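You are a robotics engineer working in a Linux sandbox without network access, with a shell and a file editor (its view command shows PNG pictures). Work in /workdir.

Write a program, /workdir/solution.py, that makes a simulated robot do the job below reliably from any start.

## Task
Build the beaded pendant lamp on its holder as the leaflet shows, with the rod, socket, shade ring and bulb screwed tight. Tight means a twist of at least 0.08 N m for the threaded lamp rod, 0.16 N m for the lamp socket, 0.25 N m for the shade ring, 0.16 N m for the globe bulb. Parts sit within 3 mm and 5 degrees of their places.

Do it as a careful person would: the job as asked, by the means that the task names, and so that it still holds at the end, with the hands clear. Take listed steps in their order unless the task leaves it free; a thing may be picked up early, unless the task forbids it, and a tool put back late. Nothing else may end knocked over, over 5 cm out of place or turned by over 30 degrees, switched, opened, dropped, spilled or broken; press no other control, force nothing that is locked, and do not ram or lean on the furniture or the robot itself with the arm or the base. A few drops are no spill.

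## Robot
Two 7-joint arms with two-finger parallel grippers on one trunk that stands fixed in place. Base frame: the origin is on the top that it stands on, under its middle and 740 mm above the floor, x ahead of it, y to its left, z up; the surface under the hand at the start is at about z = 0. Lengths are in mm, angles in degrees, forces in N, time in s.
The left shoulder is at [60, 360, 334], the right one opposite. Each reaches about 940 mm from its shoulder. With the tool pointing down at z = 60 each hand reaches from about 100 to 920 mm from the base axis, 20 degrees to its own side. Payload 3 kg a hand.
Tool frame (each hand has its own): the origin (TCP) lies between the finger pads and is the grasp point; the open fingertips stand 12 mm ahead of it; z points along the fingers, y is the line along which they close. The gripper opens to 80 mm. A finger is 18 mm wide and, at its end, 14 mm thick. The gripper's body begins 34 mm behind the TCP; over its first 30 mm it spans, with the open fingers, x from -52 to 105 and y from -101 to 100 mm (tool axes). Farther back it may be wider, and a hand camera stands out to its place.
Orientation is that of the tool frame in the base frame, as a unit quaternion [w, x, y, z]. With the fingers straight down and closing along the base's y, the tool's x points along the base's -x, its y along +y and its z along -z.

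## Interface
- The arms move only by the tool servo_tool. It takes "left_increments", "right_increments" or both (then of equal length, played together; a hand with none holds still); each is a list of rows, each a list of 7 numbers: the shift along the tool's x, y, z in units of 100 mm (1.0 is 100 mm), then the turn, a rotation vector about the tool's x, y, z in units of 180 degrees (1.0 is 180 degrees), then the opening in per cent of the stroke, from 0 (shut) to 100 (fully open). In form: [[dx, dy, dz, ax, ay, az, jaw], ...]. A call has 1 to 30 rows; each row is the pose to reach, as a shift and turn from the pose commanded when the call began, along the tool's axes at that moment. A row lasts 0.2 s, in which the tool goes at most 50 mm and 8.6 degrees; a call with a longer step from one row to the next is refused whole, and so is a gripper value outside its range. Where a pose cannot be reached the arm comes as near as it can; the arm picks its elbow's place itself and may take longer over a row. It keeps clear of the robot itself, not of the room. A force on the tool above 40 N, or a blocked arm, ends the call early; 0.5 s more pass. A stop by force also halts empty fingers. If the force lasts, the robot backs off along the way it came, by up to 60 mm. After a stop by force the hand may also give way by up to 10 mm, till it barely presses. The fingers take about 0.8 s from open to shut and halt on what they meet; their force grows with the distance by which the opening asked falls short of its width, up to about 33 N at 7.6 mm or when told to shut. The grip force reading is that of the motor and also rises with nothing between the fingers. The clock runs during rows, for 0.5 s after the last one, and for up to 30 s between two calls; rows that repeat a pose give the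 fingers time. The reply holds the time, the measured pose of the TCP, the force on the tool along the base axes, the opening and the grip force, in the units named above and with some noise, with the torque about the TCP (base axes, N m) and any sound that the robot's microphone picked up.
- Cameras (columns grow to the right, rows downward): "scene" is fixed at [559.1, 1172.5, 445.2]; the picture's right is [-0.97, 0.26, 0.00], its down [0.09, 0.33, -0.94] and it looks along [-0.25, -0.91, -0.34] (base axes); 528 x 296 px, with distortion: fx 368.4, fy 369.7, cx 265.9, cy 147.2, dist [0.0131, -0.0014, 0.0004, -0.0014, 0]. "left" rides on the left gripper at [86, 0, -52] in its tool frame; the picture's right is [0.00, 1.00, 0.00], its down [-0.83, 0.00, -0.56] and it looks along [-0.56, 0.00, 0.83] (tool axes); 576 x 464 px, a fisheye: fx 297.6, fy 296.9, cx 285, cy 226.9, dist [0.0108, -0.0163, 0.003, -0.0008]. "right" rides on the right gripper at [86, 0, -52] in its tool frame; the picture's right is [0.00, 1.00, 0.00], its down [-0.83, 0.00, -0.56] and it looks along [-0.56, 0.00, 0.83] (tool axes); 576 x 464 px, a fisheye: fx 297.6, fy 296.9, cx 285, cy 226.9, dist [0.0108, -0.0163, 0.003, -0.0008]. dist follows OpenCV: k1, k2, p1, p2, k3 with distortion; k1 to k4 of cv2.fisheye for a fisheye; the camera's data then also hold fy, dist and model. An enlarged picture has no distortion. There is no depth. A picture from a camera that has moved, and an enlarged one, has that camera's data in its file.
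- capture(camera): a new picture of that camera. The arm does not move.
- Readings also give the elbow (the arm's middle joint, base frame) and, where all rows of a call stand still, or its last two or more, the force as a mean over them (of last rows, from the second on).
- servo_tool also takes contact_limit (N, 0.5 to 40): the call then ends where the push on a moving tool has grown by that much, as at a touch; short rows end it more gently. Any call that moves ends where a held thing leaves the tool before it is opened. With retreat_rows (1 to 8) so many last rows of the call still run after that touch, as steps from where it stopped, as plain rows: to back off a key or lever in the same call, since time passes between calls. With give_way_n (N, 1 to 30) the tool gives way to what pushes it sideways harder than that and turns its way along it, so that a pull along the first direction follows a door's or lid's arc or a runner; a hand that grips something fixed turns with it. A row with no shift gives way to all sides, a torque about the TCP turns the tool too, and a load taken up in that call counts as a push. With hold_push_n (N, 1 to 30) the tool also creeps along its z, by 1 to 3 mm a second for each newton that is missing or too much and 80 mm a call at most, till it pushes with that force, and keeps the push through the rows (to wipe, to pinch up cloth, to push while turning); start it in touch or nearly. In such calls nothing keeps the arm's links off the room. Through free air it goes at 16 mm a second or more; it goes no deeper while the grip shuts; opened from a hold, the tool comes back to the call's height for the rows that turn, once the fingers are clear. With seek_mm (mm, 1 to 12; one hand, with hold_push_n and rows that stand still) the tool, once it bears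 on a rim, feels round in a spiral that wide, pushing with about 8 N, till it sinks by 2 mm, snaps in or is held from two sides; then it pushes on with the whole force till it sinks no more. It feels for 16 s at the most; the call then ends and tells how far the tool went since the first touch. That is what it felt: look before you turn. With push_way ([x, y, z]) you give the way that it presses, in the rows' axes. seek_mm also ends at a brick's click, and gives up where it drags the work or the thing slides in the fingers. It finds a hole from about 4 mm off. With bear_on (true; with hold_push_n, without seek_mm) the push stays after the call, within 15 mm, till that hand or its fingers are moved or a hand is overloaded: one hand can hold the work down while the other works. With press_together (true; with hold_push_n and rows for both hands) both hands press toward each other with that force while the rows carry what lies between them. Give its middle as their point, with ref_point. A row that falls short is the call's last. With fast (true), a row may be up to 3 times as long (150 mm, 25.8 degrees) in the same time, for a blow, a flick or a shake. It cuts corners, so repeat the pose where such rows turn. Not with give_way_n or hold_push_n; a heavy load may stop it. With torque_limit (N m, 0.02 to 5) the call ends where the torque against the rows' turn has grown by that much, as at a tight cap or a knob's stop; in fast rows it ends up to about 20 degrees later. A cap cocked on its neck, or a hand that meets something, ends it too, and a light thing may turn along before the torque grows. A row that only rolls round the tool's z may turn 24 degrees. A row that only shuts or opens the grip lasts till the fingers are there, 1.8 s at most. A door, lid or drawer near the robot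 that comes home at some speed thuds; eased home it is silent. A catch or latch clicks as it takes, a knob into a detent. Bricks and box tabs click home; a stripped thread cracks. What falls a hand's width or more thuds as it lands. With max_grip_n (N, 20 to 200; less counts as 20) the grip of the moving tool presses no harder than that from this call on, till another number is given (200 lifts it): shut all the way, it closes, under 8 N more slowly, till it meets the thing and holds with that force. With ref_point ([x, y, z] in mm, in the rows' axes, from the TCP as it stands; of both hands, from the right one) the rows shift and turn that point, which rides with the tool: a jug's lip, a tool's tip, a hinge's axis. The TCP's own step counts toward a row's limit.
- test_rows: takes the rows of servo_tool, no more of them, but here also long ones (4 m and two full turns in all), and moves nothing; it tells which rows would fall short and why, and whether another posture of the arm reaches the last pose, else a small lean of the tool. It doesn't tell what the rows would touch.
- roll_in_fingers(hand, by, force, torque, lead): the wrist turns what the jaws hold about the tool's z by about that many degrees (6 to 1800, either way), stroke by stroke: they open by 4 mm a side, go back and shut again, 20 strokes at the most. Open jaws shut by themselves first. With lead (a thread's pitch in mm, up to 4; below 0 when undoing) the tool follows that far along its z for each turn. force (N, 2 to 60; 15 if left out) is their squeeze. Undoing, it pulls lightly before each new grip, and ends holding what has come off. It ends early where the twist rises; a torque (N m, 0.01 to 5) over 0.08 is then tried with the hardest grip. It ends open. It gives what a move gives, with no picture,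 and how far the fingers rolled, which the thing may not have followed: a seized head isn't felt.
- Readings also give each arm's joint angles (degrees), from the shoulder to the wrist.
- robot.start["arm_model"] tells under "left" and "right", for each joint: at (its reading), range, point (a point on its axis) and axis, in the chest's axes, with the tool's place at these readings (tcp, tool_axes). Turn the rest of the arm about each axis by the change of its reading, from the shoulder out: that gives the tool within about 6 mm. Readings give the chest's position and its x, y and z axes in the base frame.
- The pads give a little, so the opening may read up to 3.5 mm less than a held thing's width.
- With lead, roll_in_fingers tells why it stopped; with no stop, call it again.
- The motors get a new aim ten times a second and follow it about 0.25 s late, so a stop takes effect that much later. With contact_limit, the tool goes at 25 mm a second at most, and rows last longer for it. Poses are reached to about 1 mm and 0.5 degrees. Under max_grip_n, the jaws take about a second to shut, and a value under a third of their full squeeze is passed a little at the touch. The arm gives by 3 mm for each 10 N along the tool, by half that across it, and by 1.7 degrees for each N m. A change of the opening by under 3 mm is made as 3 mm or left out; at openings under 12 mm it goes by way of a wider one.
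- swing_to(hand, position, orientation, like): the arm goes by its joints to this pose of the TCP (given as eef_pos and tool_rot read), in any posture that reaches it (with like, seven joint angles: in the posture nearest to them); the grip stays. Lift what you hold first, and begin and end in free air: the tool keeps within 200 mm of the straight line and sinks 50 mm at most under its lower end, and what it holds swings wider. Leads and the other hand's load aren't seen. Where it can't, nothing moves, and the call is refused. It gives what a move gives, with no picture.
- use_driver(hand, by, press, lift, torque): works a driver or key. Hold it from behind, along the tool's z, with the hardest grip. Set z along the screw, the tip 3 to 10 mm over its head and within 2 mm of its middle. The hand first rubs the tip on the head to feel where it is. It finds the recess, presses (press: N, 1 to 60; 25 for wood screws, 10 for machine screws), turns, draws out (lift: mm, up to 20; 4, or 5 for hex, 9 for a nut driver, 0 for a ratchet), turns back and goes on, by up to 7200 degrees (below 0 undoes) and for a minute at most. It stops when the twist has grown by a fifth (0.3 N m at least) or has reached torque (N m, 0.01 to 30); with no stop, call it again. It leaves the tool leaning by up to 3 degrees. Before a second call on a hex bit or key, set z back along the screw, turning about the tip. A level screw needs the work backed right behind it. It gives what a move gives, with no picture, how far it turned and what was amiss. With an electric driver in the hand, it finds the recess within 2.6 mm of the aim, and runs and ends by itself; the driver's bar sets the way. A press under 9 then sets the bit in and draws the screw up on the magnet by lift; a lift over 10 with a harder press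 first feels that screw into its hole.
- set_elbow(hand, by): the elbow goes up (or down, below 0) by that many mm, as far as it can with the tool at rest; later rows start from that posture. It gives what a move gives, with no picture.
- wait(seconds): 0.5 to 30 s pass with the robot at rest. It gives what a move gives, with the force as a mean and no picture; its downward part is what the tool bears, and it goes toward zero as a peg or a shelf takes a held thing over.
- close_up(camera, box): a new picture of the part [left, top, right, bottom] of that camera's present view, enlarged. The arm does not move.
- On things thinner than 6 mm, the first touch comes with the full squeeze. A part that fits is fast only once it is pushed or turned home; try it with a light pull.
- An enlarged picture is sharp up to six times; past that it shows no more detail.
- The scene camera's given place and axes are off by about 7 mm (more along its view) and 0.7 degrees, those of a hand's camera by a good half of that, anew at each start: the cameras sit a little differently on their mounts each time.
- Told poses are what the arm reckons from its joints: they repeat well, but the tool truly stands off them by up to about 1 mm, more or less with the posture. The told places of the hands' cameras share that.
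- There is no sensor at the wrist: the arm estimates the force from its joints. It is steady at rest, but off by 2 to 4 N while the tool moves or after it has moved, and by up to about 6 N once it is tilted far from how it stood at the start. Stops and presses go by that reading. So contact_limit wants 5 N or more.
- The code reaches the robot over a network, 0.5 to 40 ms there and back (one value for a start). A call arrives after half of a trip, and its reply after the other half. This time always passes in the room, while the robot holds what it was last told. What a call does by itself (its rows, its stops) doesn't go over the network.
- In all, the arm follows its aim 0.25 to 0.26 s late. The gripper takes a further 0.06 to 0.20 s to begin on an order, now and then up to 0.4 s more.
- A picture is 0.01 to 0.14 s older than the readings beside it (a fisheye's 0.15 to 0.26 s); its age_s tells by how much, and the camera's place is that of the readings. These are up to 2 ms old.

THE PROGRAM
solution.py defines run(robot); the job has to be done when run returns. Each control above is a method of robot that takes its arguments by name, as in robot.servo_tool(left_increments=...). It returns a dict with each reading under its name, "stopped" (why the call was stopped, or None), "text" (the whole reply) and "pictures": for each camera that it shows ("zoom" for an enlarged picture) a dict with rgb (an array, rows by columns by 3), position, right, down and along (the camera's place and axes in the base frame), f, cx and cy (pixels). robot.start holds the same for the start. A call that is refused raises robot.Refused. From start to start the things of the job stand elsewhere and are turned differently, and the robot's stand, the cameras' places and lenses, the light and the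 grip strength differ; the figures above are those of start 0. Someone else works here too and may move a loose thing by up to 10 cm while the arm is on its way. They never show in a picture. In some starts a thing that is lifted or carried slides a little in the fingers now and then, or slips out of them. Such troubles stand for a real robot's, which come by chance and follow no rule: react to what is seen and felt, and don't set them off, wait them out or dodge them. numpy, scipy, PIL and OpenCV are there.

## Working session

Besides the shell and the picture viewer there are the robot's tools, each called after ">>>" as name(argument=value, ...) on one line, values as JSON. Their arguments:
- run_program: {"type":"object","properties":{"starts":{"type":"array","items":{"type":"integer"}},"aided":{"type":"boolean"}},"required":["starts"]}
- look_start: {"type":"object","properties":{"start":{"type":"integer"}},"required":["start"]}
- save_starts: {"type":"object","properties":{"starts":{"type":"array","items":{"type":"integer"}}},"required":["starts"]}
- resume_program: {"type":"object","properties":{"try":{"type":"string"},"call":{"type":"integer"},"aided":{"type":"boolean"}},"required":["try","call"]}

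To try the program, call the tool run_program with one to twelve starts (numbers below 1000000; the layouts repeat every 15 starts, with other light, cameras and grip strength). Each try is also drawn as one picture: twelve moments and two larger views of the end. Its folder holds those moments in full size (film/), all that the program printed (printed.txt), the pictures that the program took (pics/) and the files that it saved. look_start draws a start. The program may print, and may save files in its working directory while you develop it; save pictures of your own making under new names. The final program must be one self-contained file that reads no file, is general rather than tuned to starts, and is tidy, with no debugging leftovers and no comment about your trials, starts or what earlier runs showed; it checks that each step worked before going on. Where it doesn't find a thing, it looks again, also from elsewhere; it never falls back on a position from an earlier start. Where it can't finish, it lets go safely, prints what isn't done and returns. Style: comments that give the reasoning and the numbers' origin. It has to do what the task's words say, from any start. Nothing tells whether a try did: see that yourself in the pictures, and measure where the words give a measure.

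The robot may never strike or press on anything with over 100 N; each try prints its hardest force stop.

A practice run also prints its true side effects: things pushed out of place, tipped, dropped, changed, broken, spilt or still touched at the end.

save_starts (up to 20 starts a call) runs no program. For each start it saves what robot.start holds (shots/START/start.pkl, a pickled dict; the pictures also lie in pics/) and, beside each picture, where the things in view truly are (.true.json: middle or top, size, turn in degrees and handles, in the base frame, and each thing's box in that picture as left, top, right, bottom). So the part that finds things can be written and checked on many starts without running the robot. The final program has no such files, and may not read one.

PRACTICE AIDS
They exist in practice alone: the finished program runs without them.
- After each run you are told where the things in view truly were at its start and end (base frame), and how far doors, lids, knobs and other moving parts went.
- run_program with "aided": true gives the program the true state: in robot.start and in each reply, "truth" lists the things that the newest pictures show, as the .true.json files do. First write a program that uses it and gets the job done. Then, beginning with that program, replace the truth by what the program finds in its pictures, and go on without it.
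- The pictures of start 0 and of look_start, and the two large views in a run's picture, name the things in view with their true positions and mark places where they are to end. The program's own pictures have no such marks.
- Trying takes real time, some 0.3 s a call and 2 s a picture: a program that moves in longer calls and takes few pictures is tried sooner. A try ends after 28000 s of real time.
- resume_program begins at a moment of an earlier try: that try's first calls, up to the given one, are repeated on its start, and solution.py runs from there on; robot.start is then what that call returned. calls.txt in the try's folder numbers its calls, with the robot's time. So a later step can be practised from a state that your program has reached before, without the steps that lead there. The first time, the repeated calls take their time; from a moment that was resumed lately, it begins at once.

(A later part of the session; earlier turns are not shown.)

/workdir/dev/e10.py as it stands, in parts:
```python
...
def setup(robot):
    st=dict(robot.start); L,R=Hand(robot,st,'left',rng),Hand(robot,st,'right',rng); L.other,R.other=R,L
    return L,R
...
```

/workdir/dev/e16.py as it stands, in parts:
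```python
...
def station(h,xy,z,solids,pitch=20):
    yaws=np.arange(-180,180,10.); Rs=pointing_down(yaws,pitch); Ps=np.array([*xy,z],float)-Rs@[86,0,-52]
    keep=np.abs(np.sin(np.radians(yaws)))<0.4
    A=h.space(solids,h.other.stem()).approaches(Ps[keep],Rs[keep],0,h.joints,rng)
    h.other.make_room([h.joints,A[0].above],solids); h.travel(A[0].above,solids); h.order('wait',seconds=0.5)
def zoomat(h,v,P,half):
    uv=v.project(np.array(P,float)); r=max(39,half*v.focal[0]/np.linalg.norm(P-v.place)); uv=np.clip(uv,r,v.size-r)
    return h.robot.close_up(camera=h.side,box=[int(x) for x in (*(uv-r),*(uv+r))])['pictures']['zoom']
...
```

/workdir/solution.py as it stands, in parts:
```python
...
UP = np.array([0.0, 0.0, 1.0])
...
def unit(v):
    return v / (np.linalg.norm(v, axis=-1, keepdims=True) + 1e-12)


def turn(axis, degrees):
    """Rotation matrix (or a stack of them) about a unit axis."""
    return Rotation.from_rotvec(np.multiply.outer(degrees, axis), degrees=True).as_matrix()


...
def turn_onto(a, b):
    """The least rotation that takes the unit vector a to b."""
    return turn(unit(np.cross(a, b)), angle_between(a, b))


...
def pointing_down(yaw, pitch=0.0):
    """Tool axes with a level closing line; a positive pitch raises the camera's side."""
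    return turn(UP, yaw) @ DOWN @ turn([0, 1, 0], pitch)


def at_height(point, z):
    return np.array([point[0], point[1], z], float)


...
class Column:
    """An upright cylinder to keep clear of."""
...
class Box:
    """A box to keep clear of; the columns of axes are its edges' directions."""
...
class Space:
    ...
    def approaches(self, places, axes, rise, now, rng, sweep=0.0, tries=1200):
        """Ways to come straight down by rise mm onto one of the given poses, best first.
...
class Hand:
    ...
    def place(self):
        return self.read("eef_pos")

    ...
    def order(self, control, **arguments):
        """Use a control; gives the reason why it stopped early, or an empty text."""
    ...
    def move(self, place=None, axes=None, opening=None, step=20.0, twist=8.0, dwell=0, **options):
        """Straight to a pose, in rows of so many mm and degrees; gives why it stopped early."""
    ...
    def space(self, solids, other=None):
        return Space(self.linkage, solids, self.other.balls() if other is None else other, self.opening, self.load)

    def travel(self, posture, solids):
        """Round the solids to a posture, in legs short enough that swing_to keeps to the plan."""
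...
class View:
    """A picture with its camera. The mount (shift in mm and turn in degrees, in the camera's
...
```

View /workdir/tmp/a.png

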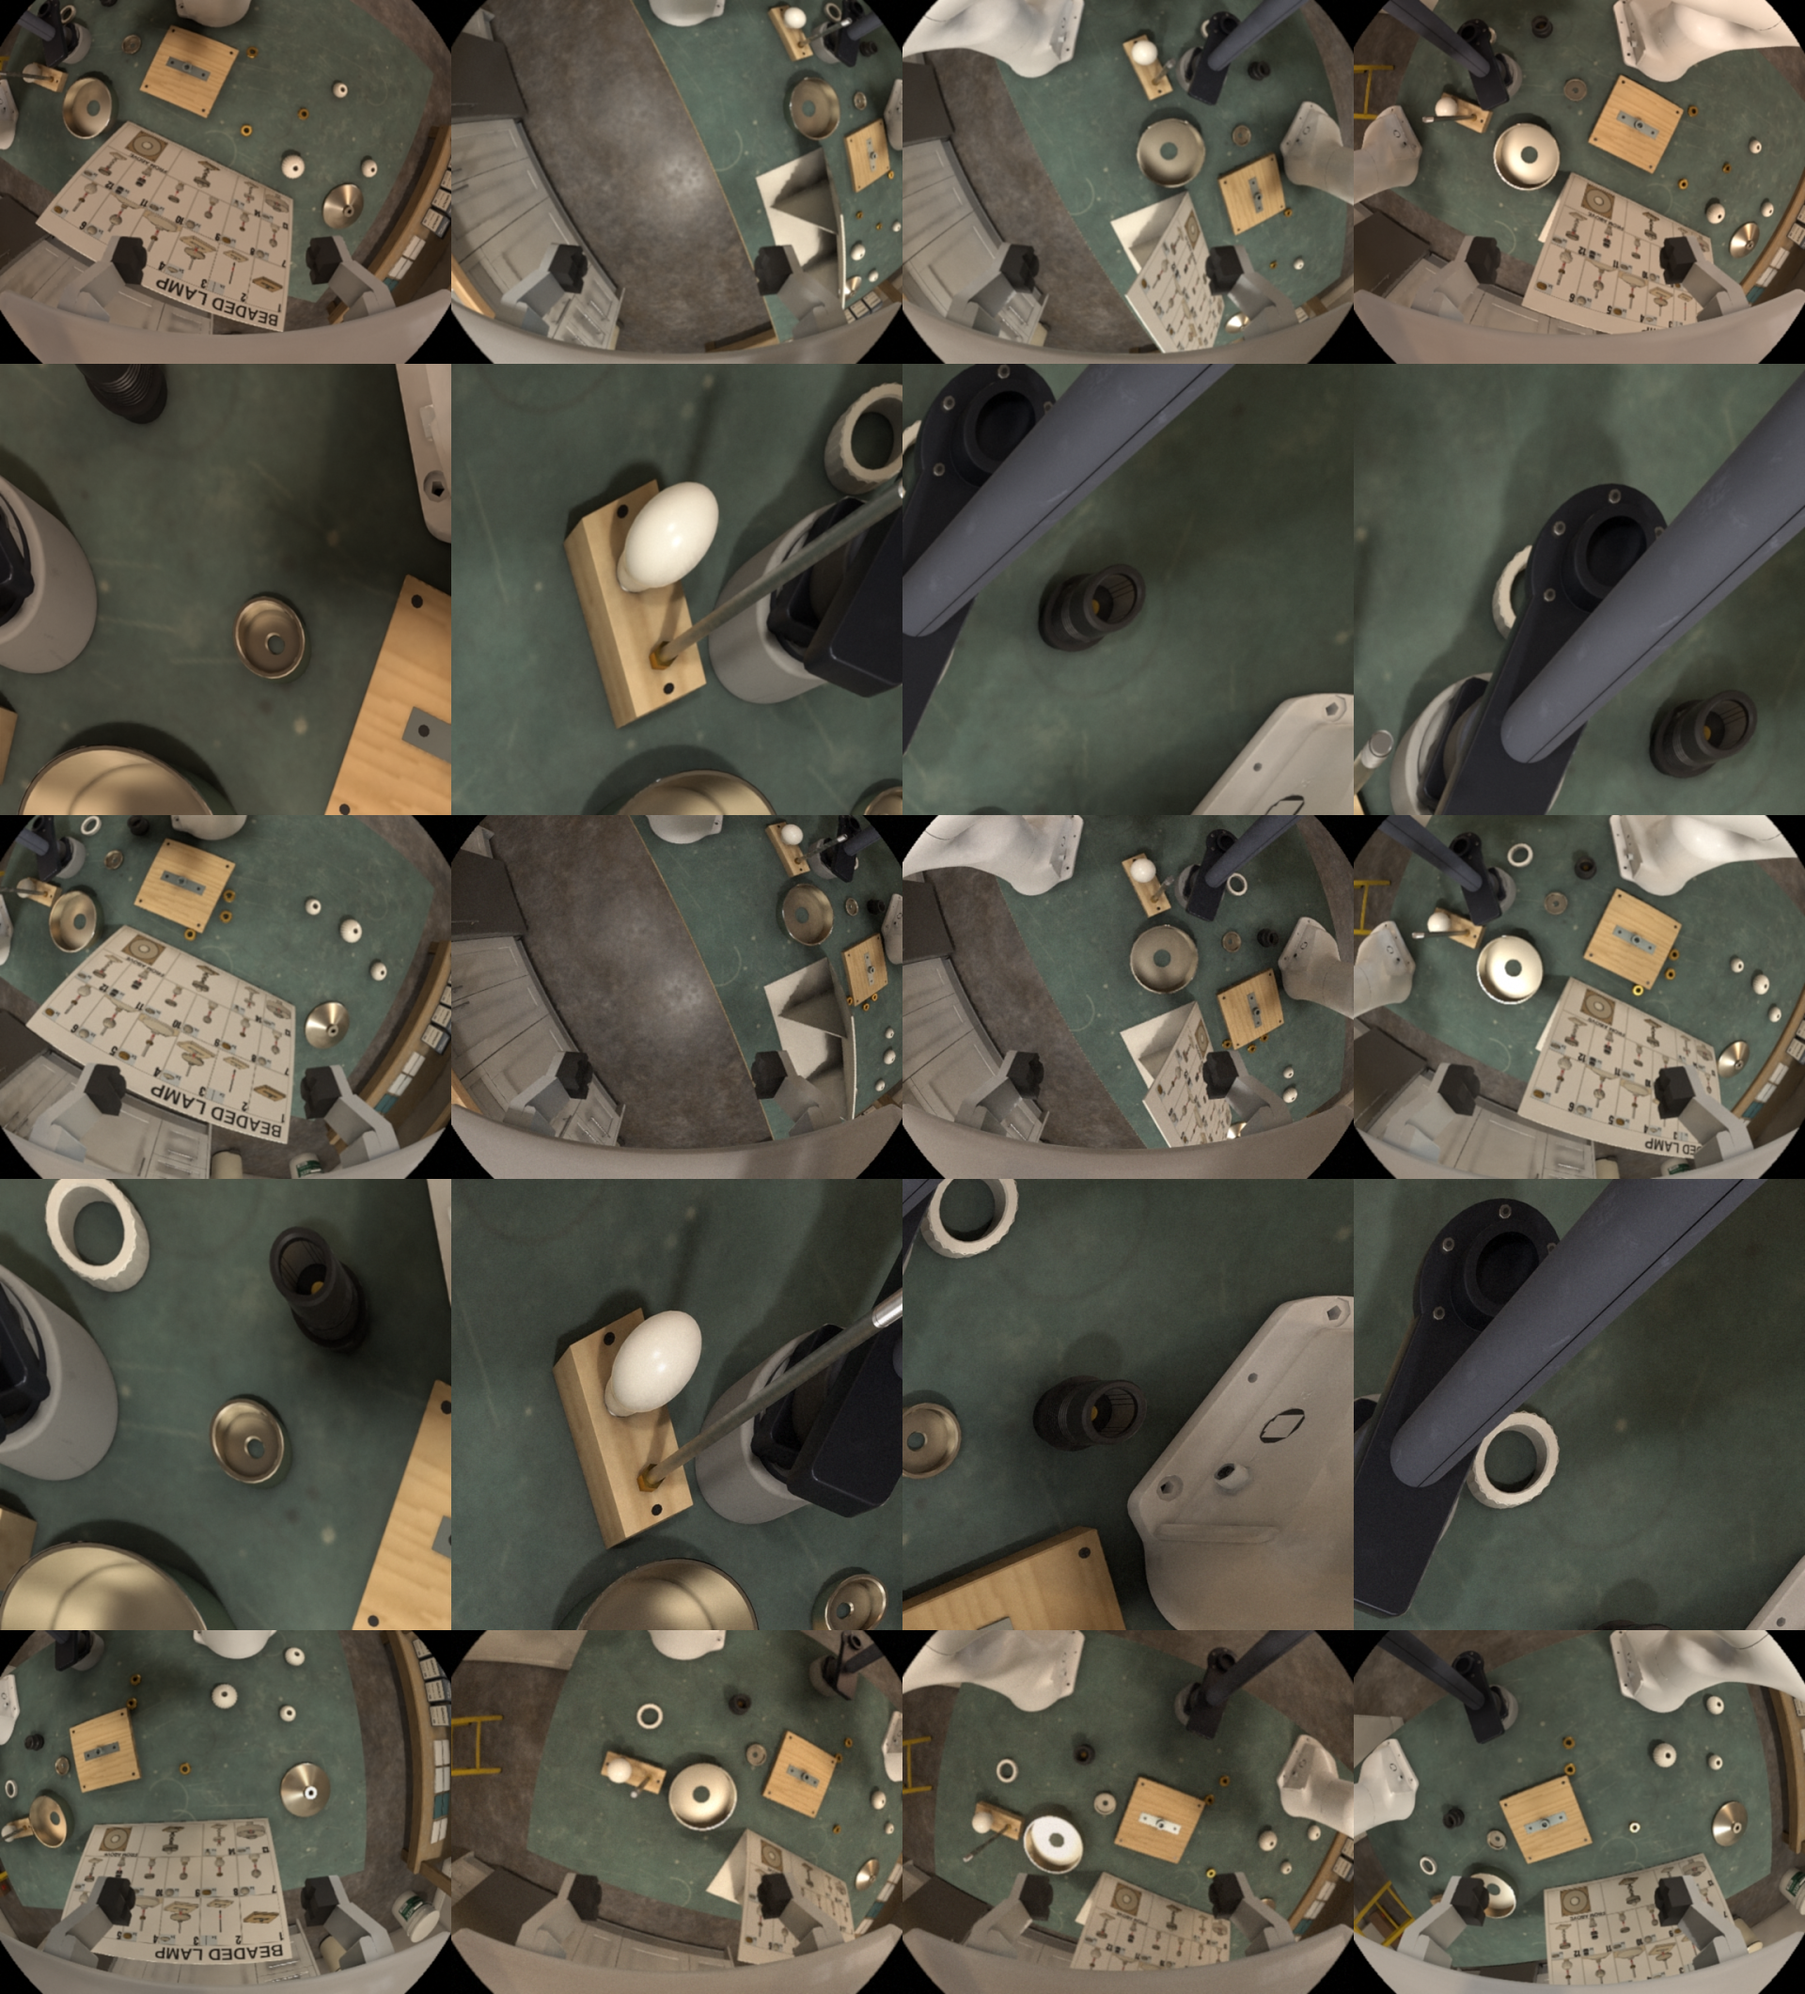

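```bash
cd /workdir && cat > dev/e17.py <<'EOF'
def lookat(h,cam,target,solids,half=None):
    """any roll about the view direction"""
    cam=np.array(cam,float); d=unit(np.array(target,float)-cam)
    A0=turn_onto(np.array([-0.56,0,0.83])/np.hypot(.56,.83),d); Rs=turn(d,np.arange(0,360,10.))@A0; Ps=cam-Rs@[86,0,-52]
    A=h.space(solids).approaches(Ps,Rs,0,h.joints,rng)
    if not A: print('none',cam); return None
    try: h.travel(A[0].above,solids)
    except Trouble as e: print(e,cam); return None
    h.order('wait',seconds=0.5); pic=h.robot.capture(camera=h.side)['pictures'][h.side]; v=View(pic,np.zeros(6))
    return dict(side=h.side,full=pic,zoom=zoomat(h,v,np.array(target,float),half),st={k:x for k,x in h.readings.items() if k not in('pictures','truth')})
_old=run
def run(robot):
    L,R=setup(robot); SLAB=Box([400,0,0],np.eye(3),[3000,3000,2*280]); out=[]
    for h in (L,R): h.move(at_height(h.place,max(390,h.place[2])),opening=80)
    station(R,(330,-280),500,[SLAB])
    P=np.array([450,-50,450.]); a=R.space([SLAB]).approaches(np.tile(P,(3,1)),pointing_down(np.array([0,0,0.])),0,R.joints,rng)[0]; R.travel(a.above,[SLAB]); R.move(opening=50,dwell=3)
    T=P+[0,0,70]
    for d in ((0,330,0),(300,150,0),(-250,220,0),(0,300,-130),(-200,200,-130)):
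        out.append(lookat(L,T+d,T,[SLAB],150))
    low=[Box([400,0,0],np.eye(3),[3000,3000,2*50]),Column((61,-81),20,215),Column((20,-122),30,85),Box([471,152,133],turn(UP,-46),[193,420,265])]
    L.travel(np.array([-30,-25,0,130,0,75,-30.]),[SLAB])
    for c in ((-100,-250,120),(-250,-200,130),(-150,-150,350),(-300,-100,150),(150,-250,350),(-60,-250,250)):
        out.append(lookat(R,c,(-50,0,70),low,130))
    pickle.dump(out,open('shapes.pkl','wb'))
EOF
cat src/[1234]*.py dev/e10.py dev/e16.py > solution.py
```

```text
(no output)
```

>>> run_program(starts=[1,2,5,6,7,8,9,10,12,13,14], aided=true)

```text
start 1: the program ran to its end; ended at 23 s after 32 calls; force stops 0; side effects: none; picture: runs/021_start1/film.png
truly, at the start (base frame, mm): pendant canopy middle [388.0, 480.0, 20.0], turned -80.0 degrees; brass collar middle [212.0, 157.0, 6.0], turned -63.0 degrees; large ribbed bead middle [356.0, 319.0, 21.0], turned -107.0 degrees; brass collar middle [220.0, 243.0, 6.0], turned -52.0 degrees; medium ribbed bead middle [211.0, 497.0, 18.0], turned -79.0 degrees; brass collar middle [296.0, 186.0, 6.0], turned -113.0 degrees; small ribbed bead middle [220.0, 385.0, 14.0], turned -76.0 degrees; socket cup middle [251.0, -178.0, 7.0], turned -102.0 degrees; drum shade middle [441.0, -190.0, 20.0], turned -90.0 degrees; threaded lamp rod middle [400.0, -314.0, 111.0], turned -90.0 degrees; lamp socket middle [325.0, -138.0, 24.0], turned -95.0 degrees; shade ring middle [290.0, -330.0, 7.0], turned -113.0 degrees; globe bulb middle [400.0, -372.0, 44.0], turned -90.0 degrees; leaflet middle [567.0, 124.0, 133.0], turned -89.0 degrees
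truly, at the end (base frame, mm): pendant canopy middle [388.0, 480.0, 20.0], turned -80.0 degrees; brass collar middle [212.0, 157.0, 6.0], turned -63.0 degrees; large ribbed bead middle [356.0, 319.0, 21.0], turned -107.0 degrees; brass collar middle [220.0, 243.0, 6.0], turned -52.0 degrees; medium ribbed bead middle [211.0, 497.0, 18.0], turned -79.0 degrees; brass collar middle [296.0, 186.0, 6.0], turned -113.0 degrees; small ribbed bead middle [220.0, 385.0, 14.0], turned -76.0 degrees; socket cup middle [251.0, -178.0, 7.0], turned -102.0 degrees; drum shade middle [441.0, -190.0, 20.0], turned -90.0 degrees; threaded lamp rod middle [400.0, -314.0, 111.0], turned -90.0 degrees; lamp socket middle [325.0, -138.0, 24.0], turned -95.0 degrees; shade ring middle [290.0, -330.0, 7.0], turned -113.0 degrees; globe bulb middle [400.0, -372.0, 44.0], turned -90.0 degrees
13 [('lamp socket', [325.0, -138.0]), ('shade ring', [290.0, -330.0])]

start 2: the program ran to its end; ended at 21 s after 32 calls; force stops 0; side effects: none; picture: runs/021_start2/film.png
truly, at the start (base frame, mm): pendant canopy middle [379.0, 464.0, 20.0], turned -91.0 degrees; brass collar middle [147.0, 89.0, 6.0], turned -64.0 degrees; large ribbed bead middle [198.0, 276.0, 21.0], turned -106.0 degrees; brass collar middle [264.0, 168.0, 6.0], turned -91.0 degrees; medium ribbed bead middle [234.0, 468.0, 18.0], turned -105.0 degrees; brass collar middle [216.0, 107.0, 6.0], turned -73.0 degrees; small ribbed bead middle [369.0, 314.0, 14.0], turned -75.0 degrees; socket cup middle [271.0, -172.0, 7.0], turned -119.0 degrees; drum shade middle [390.0, -215.0, 20.0], turned -89.0 degrees; threaded lamp rod middle [400.0, -314.0, 111.0], turned -90.0 degrees; lamp socket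 middle [374.0, -95.0, 24.0], turned -105.0 degrees; shade ring middle [201.0, -320.0, 7.0], turned -57.0 degrees; globe bulb middle [400.0, -372.0, 44.0], turned -90.0 degrees; leaflet middle [584.0, 148.0, 133.0], turned -89.0 degrees
truly, at the end (base frame, mm): pendant canopy middle [379.0, 464.0, 20.0], turned -91.0 degrees; brass collar middle [147.0, 89.0, 6.0], turned -64.0 degrees; large ribbed bead middle [198.0, 276.0, 21.0], turned -106.0 degrees; brass collar middle [264.0, 168.0, 6.0], turned -91.0 degrees; medium ribbed bead middle [234.0, 468.0, 18.0], turned -105.0 degrees; brass collar middle [216.0, 107.0, 6.0], turned -73.0 degrees; small ribbed bead middle [369.0, 314.0, 14.0], turned -75.0 degrees; socket cup middle [271.0, -172.0, 7.0], turned -119.0 degrees; drum shade middle [390.0, -215.0, 20.0], turned -89.0 degrees; threaded lamp rod middle [400.0, -314.0, 111.0], turned -90.0 degrees; lamp socket middle [374.0, -95.0, 24.0], turned -105.0 degrees; shade ring middle [201.0, -320.0, 7.0], turned -57.0 degrees; globe bulb middle [400.0, -372.0, 44.0], turned -90.0 degrees
13 [('lamp socket', [374.0, -95.0]), ('shade ring', [201.0, -320.0])]

start 5: the program ran to its end; ended at 22 s after 31 calls; force stops 0; side effects: none; picture: runs/021_start5/film.png
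truly, at the start (base frame, mm): pendant canopy middle [393.0, 479.0, 20.0], turned -108.0 degrees; brass collar middle [235.0, 108.0, 6.0], turned -102.0 degrees; large ribbed bead middle [283.0, 342.0, 21.0], turned -100.0 degrees; brass collar middle [285.0, 157.0, 6.0], turned -98.0 degrees; brass collar middle [233.0, 168.0, 6.0], turned -116.0 degrees; small ribbed bead middle [278.0, 432.0, 14.0], turned -80.0 degrees; socket cup middle [162.0, -40.0, 7.0], turned -68.0 degrees; drum shade middle [398.0, -201.0, 20.0], turned -78.0 degrees; threaded lamp rod middle [400.0, -314.0, 111.0], turned -90.0 degrees; lamp socket middle [169.0, -163.0, 24.0], turned -62.0 degrees; shade ring middle [237.0, -363.0, 7.0], turned -119.0 degrees; globe bulb middle [400.0, -372.0, 44.0], turned -90.0 degrees; leaflet middle [535.0, 141.0, 133.0], turned -80.0 degrees
truly, at the end (base frame, mm): pendant canopy middle [393.0, 479.0, 20.0], turned -108.0 degrees; brass collar middle [235.0, 108.0, 6.0], turned -102.0 degrees; large ribbed bead middle [283.0, 342.0, 21.0], turned -100.0 degrees; brass collar middle [285.0, 157.0, 6.0], turned -98.0 degrees; medium ribbed bead middle [145.0, 485.0, 18.0], turned -107.0 degrees; brass collar middle [233.0, 168.0, 6.0], turned -116.0 degrees; small ribbed bead middle [278.0, 432.0, 14.0], turned -80.0 degrees; socket cup middle [162.0, -40.0, 7.0], turned -68.0 degrees; drum shade middle [398.0, -201.0, 20.0], turned -78.0 degrees; threaded lamp rod middle [400.0, -314.0, 111.0], turned -90.0 degrees; lamp socket middle [169.0, -163.0, 24.0], turned -62.0 degrees; shade ring middle [237.0, -363.0, 7.0], turned -119.0 degrees; globe bulb middle [400.0, -372.0, 44.0], turned -90.0 degrees
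13 [('lamp socket', [169.0, -163.0]), ('shade ring', [237.0, -363.0])]

start 6: the program ran to its end; ended at 23 s after 32 calls; force stops 0; side effects: none; picture: runs/021_start6/film.png
truly, at the start (base frame, mm): pendant canopy middle [447.0, 471.0, 20.0], turned -99.0 degrees; brass collar middle [274.0, 145.0, 6.0], turned -106.0 degrees; large ribbed bead middle [212.0, 287.0, 21.0], turned -62.0 degrees; brass collar middle [299.0, 248.0, 6.0], turned -83.0 degrees; medium ribbed bead middle [148.0, 461.0, 18.0], turned -62.0 degrees; brass collar middle [370.0, 31.0, 6.0], turned -73.0 degrees; small ribbed bead middle [303.0, 306.0, 14.0], turned -83.0 degrees; socket cup middle [283.0, -159.0, 7.0], turned -79.0 degrees; drum shade middle [422.0, -198.0, 20.0], turned -104.0 degrees; threaded lamp rod middle [400.0, -314.0, 111.0], turned -90.0 degrees; lamp socket middle [138.0, -246.0, 24.0], turned -93.0 degrees; shade ring middle [196.0, -372.0, 7.0], turned -118.0 degrees; globe bulb middle [400.0, -372.0, 44.0], turned -90.0 degrees; leaflet middle [536.0, 133.0, 133.0], turned -85.0 degrees
truly, at the end (base frame, mm): pendant canopy middle [447.0, 471.0, 20.0], turned -99.0 degrees; brass collar middle [274.0, 145.0, 6.0], turned -106.0 degrees; large ribbed bead middle [212.0, 287.0, 21.0], turned -62.0 degrees; brass collar middle [299.0, 248.0, 6.0], turned -83.0 degrees; medium ribbed bead middle [148.0, 461.0, 18.0], turned -62.0 degrees; brass collar middle [370.0, 31.0, 6.0], turned -73.0 degrees; small ribbed bead middle [303.0, 306.0, 14.0], turned -83.0 degrees; socket cup middle [283.0, -159.0, 7.0], turned -79.0 degrees; drum shade middle [422.0, -198.0, 20.0], turned -104.0 degrees; threaded lamp rod middle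 [400.0, -314.0, 111.0], turned -90.0 degrees; lamp socket middle [138.0, -246.0, 24.0], turned -93.0 degrees; shade ring middle [196.0, -372.0, 7.0], turned -118.0 degrees; globe bulb middle [400.0, -372.0, 44.0], turned -90.0 degrees
13 [('lamp socket', [138.0, -246.0]), ('shade ring', [196.0, -372.0])]

start 7: the program ran to its end; ended at 22 s after 32 calls; force stops 0; side effects: none; picture: runs/021_start7/film.png
truly, at the start (base frame, mm): pendant canopy middle [403.0, 477.0, 20.0], turned -84.0 degrees; brass collar middle [374.0, 110.0, 6.0], turned -125.0 degrees; large ribbed bead middle [190.0, 285.0, 21.0], turned -93.0 degrees; brass collar middle [201.0, 218.0, 6.0], turned -105.0 degrees; medium ribbed bead middle [360.0, 348.0, 18.0], turned -127.0 degrees; brass collar middle [292.0, 176.0, 6.0], turned -56.0 degrees; small ribbed bead middle [244.0, 397.0, 14.0], turned -123.0 degrees; socket cup middle [234.0, -152.0, 7.0], turned -71.0 degrees; drum shade middle [495.0, -150.0, 20.0], turned -97.0 degrees; threaded lamp rod middle [400.0, -314.0, 111.0], turned -90.0 degrees; lamp socket middle [352.0, -185.0, 24.0], turned -91.0 degrees; shade ring middle [191.0, -234.0, 7.0], turned -88.0 degrees; globe bulb middle [400.0, -372.0, 44.0], turned -90.0 degrees; leaflet middle [584.0, 212.0, 133.0], turned -89.0 degrees
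truly, at the end (base frame, mm): pendant canopy middle [403.0, 477.0, 20.0], turned -84.0 degrees; brass collar middle [374.0, 110.0, 6.0], turned -125.0 degrees; large ribbed bead middle [190.0, 285.0, 21.0], turned -93.0 degrees; brass collar middle [201.0, 218.0, 6.0], turned -105.0 degrees; medium ribbed bead middle [360.0, 348.0, 18.0], turned -127.0 degrees; brass collar middle [292.0, 176.0, 6.0], turned -56.0 degrees; small ribbed bead middle [244.0, 397.0, 14.0], turned -123.0 degrees; socket cup middle [234.0, -152.0, 7.0], turned -71.0 degrees; drum shade middle [495.0, -150.0, 20.0], turned -97.0 degrees; threaded lamp rod middle [400.0, -314.0, 111.0], turned -90.0 degrees; lamp socket middle [352.0, -185.0, 24.0], turned -91.0 degrees; shade ring middle [191.0, -234.0, 7.0], turned -88.0 degrees; globe bulb middle [400.0, -372.0, 44.0], turned -90.0 degrees; leaflet middle [584.0, 212.0, 133.0], turned -89.0 degrees
13 [('lamp socket', [352.0, -185.0]), ('shade ring', [191.0, -234.0])]

start 8: the program ran to its end; ended at 21 s after 31 calls; force stops 0; side effects: none; picture: runs/021_start8/film.png
truly, at the start (base frame, mm): pendant canopy middle [442.0, 457.0, 20.0], turned -91.0 degrees; brass collar middle [328.0, 110.0, 6.0], turned -56.0 degrees; large ribbed bead middle [195.0, 322.0, 21.0], turned -90.0 degrees; brass collar middle [169.0, 217.0, 6.0], turned -98.0 degrees; medium ribbed bead middle [200.0, 427.0, 18.0], turned -97.0 degrees; brass collar middle [274.0, 162.0, 6.0], turned -71.0 degrees; small ribbed bead middle [286.0, 354.0, 14.0], turned -108.0 degrees; socket cup middle [240.0, -156.0, 7.0], turned -90.0 degrees; drum shade middle [470.0, -167.0, 20.0], turned -89.0 degrees; threaded lamp rod middle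 [400.0, -314.0, 111.0], turned -90.0 degrees; lamp socket middle [169.0, -139.0, 24.0], turned -74.0 degrees; shade ring middle [199.0, -375.0, 7.0], turned -120.0 degrees; globe bulb middle [400.0, -372.0, 44.0], turned -90.0 degrees; leaflet middle [538.0, 141.0, 133.0], turned -92.0 degrees
truly, at the end (base frame, mm): pendant canopy middle [442.0, 457.0, 20.0], turned -91.0 degrees; brass collar middle [328.0, 110.0, 6.0], turned -56.0 degrees; large ribbed bead middle [195.0, 322.0, 21.0], turned -90.0 degrees; brass collar middle [169.0, 217.0, 6.0], turned -98.0 degrees; medium ribbed bead middle [200.0, 427.0, 18.0], turned -97.0 degrees; brass collar middle [274.0, 162.0, 6.0], turned -71.0 degrees; small ribbed bead middle [286.0, 354.0, 14.0], turned -108.0 degrees; socket cup middle [240.0, -156.0, 7.0], turned -90.0 degrees; drum shade middle [470.0, -167.0, 20.0], turned -89.0 degrees; threaded lamp rod middle [400.0, -314.0, 111.0], turned -90.0 degrees; lamp socket middle [169.0, -139.0, 24.0], turned -74.0 degrees; shade ring middle [199.0, -375.0, 7.0], turned -120.0 degrees; globe bulb middle [400.0, -372.0, 44.0], turned -90.0 degrees
13 [('lamp socket', [169.0, -139.0]), ('shade ring', [199.0, -375.0])]

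start 9: the program ran to its end; ended at 22 s after 32 calls; force stops 0; side effects: none; picture: runs/021_start9/film.png
truly, at the start (base frame, mm): pendant canopy middle [419.0, 460.0, 20.0], turned -77.0 degrees; brass collar middle [178.0, 47.0, 6.0], turned -105.0 degrees; large ribbed bead middle [243.0, 312.0, 21.0], turned -87.0 degrees; brass collar middle [368.0, 218.0, 6.0], turned -81.0 degrees; medium ribbed bead middle [251.0, 483.0, 18.0], turned -91.0 degrees; brass collar middle [227.0, 153.0, 6.0], turned -113.0 degrees; small ribbed bead middle [360.0, 309.0, 14.0], turned -75.0 degrees; socket cup middle [143.0, -83.0, 7.0], turned -117.0 degrees; drum shade middle [394.0, -215.0, 20.0], turned -88.0 degrees; threaded lamp rod middle [400.0, -314.0, 111.0], turned -90.0 degrees; lamp socket middle [195.0, -253.0, 24.0], turned -78.0 degrees; shade ring middle [269.0, -360.0, 7.0], turned -114.0 degrees; globe bulb middle [400.0, -372.0, 44.0], turned -90.0 degrees; leaflet middle [550.0, 158.0, 133.0], turned -93.0 degrees
truly, at the end (base frame, mm): pendant canopy middle [419.0, 460.0, 20.0], turned -77.0 degrees; brass collar middle [178.0, 47.0, 6.0], turned -105.0 degrees; large ribbed bead middle [243.0, 312.0, 21.0], turned -87.0 degrees; brass collar middle [368.0, 218.0, 6.0], turned -81.0 degrees; medium ribbed bead middle [251.0, 483.0, 18.0], turned -91.0 degrees; brass collar middle [227.0, 153.0, 6.0], turned -113.0 degrees; small ribbed bead middle [360.0, 309.0, 14.0], turned -75.0 degrees; socket cup middle [143.0, -83.0, 7.0], turned -117.0 degrees; drum shade middle [394.0, -215.0, 20.0], turned -88.0 degrees; threaded lamp rod middle [400.0, -314.0, 111.0], turned -90.0 degrees; lamp socket middle [195.0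, -253.0, 24.0], turned -78.0 degrees; shade ring middle [269.0, -360.0, 7.0], turned -114.0 degrees; globe bulb middle [400.0, -372.0, 44.0], turned -90.0 degrees
13 [('lamp socket', [195.0, -253.0]), ('shade ring', [269.0, -360.0])]

start 10: the program ran to its end; ended at 24 s after 32 calls; force stops 0; side effects: none; picture: runs/021_start10/film.png
truly, at the start (base frame, mm): pendant canopy middle [416.0, 483.0, 20.0], turned -100.0 degrees; brass collar middle [382.0, 125.0, 6.0], turned -81.0 degrees; large ribbed bead middle [218.0, 329.0, 21.0], turned -92.0 degrees; brass collar middle [209.0, 250.0, 6.0], turned -121.0 degrees; medium ribbed bead middle [264.0, 463.0, 18.0], turned -80.0 degrees; brass collar middle [272.0, 208.0, 6.0], turned -86.0 degrees; small ribbed bead middle [378.0, 303.0, 14.0], turned -64.0 degrees; socket cup middle [207.0, -105.0, 7.0], turned -114.0 degrees; drum shade middle [471.0, -159.0, 20.0], turned -83.0 degrees; threaded lamp rod middle [400.0, -314.0, 111.0], turned -90.0 degrees; lamp socket middle [264.0, -225.0, 24.0], turned -67.0 degrees; shade ring middle [274.0, -317.0, 7.0], turned -72.0 degrees; globe bulb middle [400.0, -372.0, 44.0], turned -90.0 degrees; leaflet middle [570.0, 149.0, 133.0], turned -89.0 degrees
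truly, at the end (base frame, mm): pendant canopy middle [416.0, 483.0, 20.0], turned -100.0 degrees; brass collar middle [382.0, 125.0, 6.0], turned -81.0 degrees; large ribbed bead middle [218.0, 329.0, 21.0], turned -92.0 degrees; brass collar middle [209.0, 250.0, 6.0], turned -121.0 degrees; medium ribbed bead middle [264.0, 463.0, 18.0], turned -80.0 degrees; brass collar middle [272.0, 208.0, 6.0], turned -86.0 degrees; small ribbed bead middle [378.0, 303.0, 14.0], turned -64.0 degrees; socket cup middle [207.0, -105.0, 7.0], turned -114.0 degrees; drum shade middle [471.0, -159.0, 20.0], turned -83.0 degrees; threaded lamp rod middle [400.0, -314.0, 111.0], turned -90.0 degrees; lamp socket middle [264.0, -225.0, 24.0], turned -67.0 degrees; shade ring middle [274.0, -317.0, 7.0], turned -72.0 degrees; globe bulb middle [400.0, -372.0, 44.0], turned -90.0 degrees
13 [('lamp socket', [264.0, -225.0]), ('shade ring', [274.0, -317.0])]

start 12: the program ran to its end; ended at 22 s after 31 calls; force stops 0; side effects: none; picture: runs/021_start12/film.png
truly, at the start (base frame, mm): pendant canopy middle [466.0, 463.0, 20.0], turned -58.0 degrees; brass collar middle [282.0, 119.0, 6.0], turned -106.0 degrees; large ribbed bead middle [364.0, 314.0, 21.0], turned -121.0 degrees; brass collar middle [237.0, 263.0, 6.0], turned -91.0 degrees; medium ribbed bead middle [286.0, 511.0, 18.0], turned -124.0 degrees; brass collar middle [341.0, 137.0, 6.0], turned -117.0 degrees; small ribbed bead middle [314.0, 406.0, 14.0], turned -78.0 degrees; socket cup middle [308.0, -144.0, 7.0], turned -65.0 degrees; drum shade middle [444.0, -183.0, 20.0], turned -75.0 degrees; threaded lamp rod middle [400.0, -314.0, 111.0], turned -90.0 degrees; lamp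 socket middle [164.0, -218.0, 24.0], turned -62.0 degrees; shade ring middle [290.0, -301.0, 7.0], turned -107.0 degrees; globe bulb middle [400.0, -372.0, 44.0], turned -90.0 degrees; leaflet middle [532.0, 144.0, 133.0], turned -94.0 degrees
truly, at the end (base frame, mm): pendant canopy middle [466.0, 463.0, 20.0], turned -58.0 degrees; brass collar middle [282.0, 119.0, 6.0], turned -106.0 degrees; large ribbed bead middle [364.0, 314.0, 21.0], turned -121.0 degrees; brass collar middle [237.0, 263.0, 6.0], turned -91.0 degrees; medium ribbed bead middle [286.0, 511.0, 18.0], turned -124.0 degrees; brass collar middle [341.0, 137.0, 6.0], turned -117.0 degrees; small ribbed bead middle [314.0, 406.0, 14.0], turned -78.0 degrees; socket cup middle [308.0, -144.0, 7.0], turned -65.0 degrees; drum shade middle [444.0, -183.0, 20.0], turned -75.0 degrees; threaded lamp rod middle [400.0, -314.0, 111.0], turned -90.0 degrees; lamp socket middle [164.0, -218.0, 24.0], turned -62.0 degrees; shade ring middle [290.0, -301.0, 7.0], turned -107.0 degrees; globe bulb middle [400.0, -372.0, 44.0], turned -90.0 degrees
13 [('lamp socket', [164.0, -218.0]), ('shade ring', [290.0, -301.0])]

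start 13: the program ran to its end; ended at 21 s after 32 calls; force stops 0; side effects: none; picture: runs/021_start13/film.png
truly, at the start (base frame, mm): pendant canopy middle [461.0, 463.0, 20.0], turned -77.0 degrees; brass collar middle [369.0, 45.0, 6.0], turned -95.0 degrees; large ribbed bead middle [317.0, 320.0, 21.0], turned -80.0 degrees; brass collar middle [280.0, 111.0, 6.0], turned -58.0 degrees; medium ribbed bead middle [179.0, 451.0, 18.0], turned -86.0 degrees; brass collar middle [365.0, 99.0, 6.0], turned -90.0 degrees; small ribbed bead middle [400.0, 319.0, 14.0], turned -92.0 degrees; socket cup middle [168.0, -124.0, 7.0], turned -85.0 degrees; drum shade middle [485.0, -155.0, 20.0], turned -79.0 degrees; threaded lamp rod middle [400.0, -314.0, 111.0], turned -90.0 degrees; lamp socket middle [347.0, -213.0, 24.0], turned -62.0 degrees; shade ring middle [230.0, -287.0, 7.0], turned -78.0 degrees; globe bulb middle [400.0, -372.0, 44.0], turned -90.0 degrees; leaflet middle [564.0, 159.0, 133.0], turned -93.0 degrees
truly, at the end (base frame, mm): pendant canopy middle [461.0, 463.0, 20.0], turned -77.0 degrees; brass collar middle [369.0, 45.0, 6.0], turned -95.0 degrees; large ribbed bead middle [317.0, 320.0, 21.0], turned -80.0 degrees; brass collar middle [280.0, 111.0, 6.0], turned -58.0 degrees; medium ribbed bead middle [179.0, 451.0, 18.0], turned -86.0 degrees; brass collar middle [365.0, 99.0, 6.0], turned -90.0 degrees; small ribbed bead middle [400.0, 319.0, 14.0], turned -92.0 degrees; socket cup middle [168.0, -124.0, 7.0], turned -85.0 degrees; drum shade middle [485.0, -155.0, 20.0], turned -79.0 degrees; threaded lamp rod middle [400.0, -314.0, 111.0], turned -90.0 degrees; lamp socket middle [347.0,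 -213.0, 24.0], turned -62.0 degrees; shade ring middle [230.0, -287.0, 7.0], turned -78.0 degrees; globe bulb middle [400.0, -372.0, 44.0], turned -90.0 degrees
13 [('lamp socket', [347.0, -213.0]), ('shade ring', [230.0, -287.0])]

start 14: the program ran to its end; ended at 23 s after 32 calls; force stops 0; side effects: none; picture: runs/021_start14/film.png
truly, at the start (base frame, mm): pendant canopy middle [410.0, 456.0, 20.0], turned -84.0 degrees; brass collar middle [129.0, 93.0, 6.0], turned -85.0 degrees; large ribbed bead middle [282.0, 322.0, 21.0], turned -91.0 degrees; brass collar middle [176.0, 255.0, 6.0], turned -110.0 degrees; brass collar middle [241.0, 124.0, 6.0], turned -118.0 degrees; small ribbed bead middle [288.0, 434.0, 14.0], turned -91.0 degrees; socket cup middle [245.0, -157.0, 7.0], turned -101.0 degrees; drum shade middle [464.0, -178.0, 20.0], turned -84.0 degrees; threaded lamp rod middle [400.0, -314.0, 111.0], turned -90.0 degrees; lamp socket middle [326.0, -216.0, 24.0], turned -74.0 degrees; shade ring middle [313.0, -286.0, 7.0], turned -91.0 degrees; globe bulb middle [400.0, -372.0, 44.0], turned -90.0 degrees; leaflet middle [542.0, 132.0, 133.0], turned -95.0 degrees
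truly, at the end (base frame, mm): pendant canopy middle [410.0, 456.0, 20.0], turned -84.0 degrees; brass collar middle [129.0, 93.0, 6.0], turned -85.0 degrees; large ribbed bead middle [282.0, 322.0, 21.0], turned -91.0 degrees; brass collar middle [176.0, 255.0, 6.0], turned -110.0 degrees; medium ribbed bead middle [182.0, 475.0, 18.0], turned -122.0 degrees; brass collar middle [241.0, 124.0, 6.0], turned -118.0 degrees; small ribbed bead middle [288.0, 434.0, 14.0], turned -91.0 degrees; socket cup middle [245.0, -157.0, 7.0], turned -101.0 degrees; drum shade middle [464.0, -178.0, 20.0], turned -84.0 degrees; threaded lamp rod middle [400.0, -314.0, 111.0], turned -90.0 degrees; lamp socket middle [326.0, -216.0, 24.0], turned -74.0 degrees; shade ring middle [313.0, -286.0, 7.0], turned -91.0 degrees; globe bulb middle [400.0, -372.0, 44.0], turned -90.0 degrees
13 [('lamp socket', [326.0, -216.0]), ('shade ring', [313.0, -286.0])]
```

```bash
cd /workdir
cat src/[1234]*.py dev/e10.py dev/e16.py dev/e17.py > solution.py
```

```text
(no output)
```

>>> run_program(starts=[0], aided=true)

```text
start 0: the program ran to its end; ended at 86 s after 85 calls; force stops 0; side effects: none; picture: runs/022_start0/film.png
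truly, at the start (base frame, mm): pendant canopy middle [624.0, 490.0, 20.0], turned -132.0 degrees; brass collar middle [211.0, 384.0, 6.0], turned -171.0 degrees; large ribbed bead middle [474.0, 384.0, 21.0], turned -141.0 degrees; brass collar middle [374.0, 446.0, 6.0], turned -138.0 degrees; medium ribbed bead middle [546.0, 576.0, 18.0], turned -115.0 degrees; brass collar middle [368.0, 314.0, 6.0], turned -148.0 degrees; small ribbed bead middle [346.0, 549.0, 14.0], turned -106.0 degrees; socket cup middle [89.0, 144.0, 7.0], turned -164.0 degrees; drum shade middle [185.0, 1.0, 20.0], turned -142.0 degrees; threaded lamp rod middle [61.0, -81.0, 111.0], turned -135.0 degrees; globe bulb middle [20.0, -122.0, 44.0], turned -135.0 degrees; leaflet middle [471.0, 152.0, 133.0], turned -136.0 degrees
truly, at the end (base frame, mm): pendant canopy middle [624.0, 490.0, 20.0], turned -132.0 degrees; brass collar middle [211.0, 384.0, 6.0], turned -171.0 degrees; large ribbed bead middle [474.0, 384.0, 21.0], turned -141.0 degrees; brass collar middle [374.0, 446.0, 6.0], turned -138.0 degrees; medium ribbed bead middle [546.0, 576.0, 18.0], turned -115.0 degrees; brass collar middle [368.0, 314.0, 6.0], turned -148.0 degrees; small ribbed bead middle [346.0, 549.0, 14.0], turned -106.0 degrees; socket cup middle [89.0, 144.0, 7.0], turned -164.0 degrees; drum shade middle [185.0, 1.0, 20.0], turned -142.0 degrees; threaded lamp rod middle [61.0, -81.0, 111.0], turned -135.0 degrees; lamp socket middle [-69.0, 126.0, 24.0], turned -167.0 degrees; shade ring middle [-110.0, -3.0, 7.0], turned -135.0 degrees; globe bulb middle [20.0, -122.0, 44.0], turned -135.0 degrees
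the right arm finds no way [-100. -250.  120.]
the right arm finds no way [ -60. -250.  250.]
```

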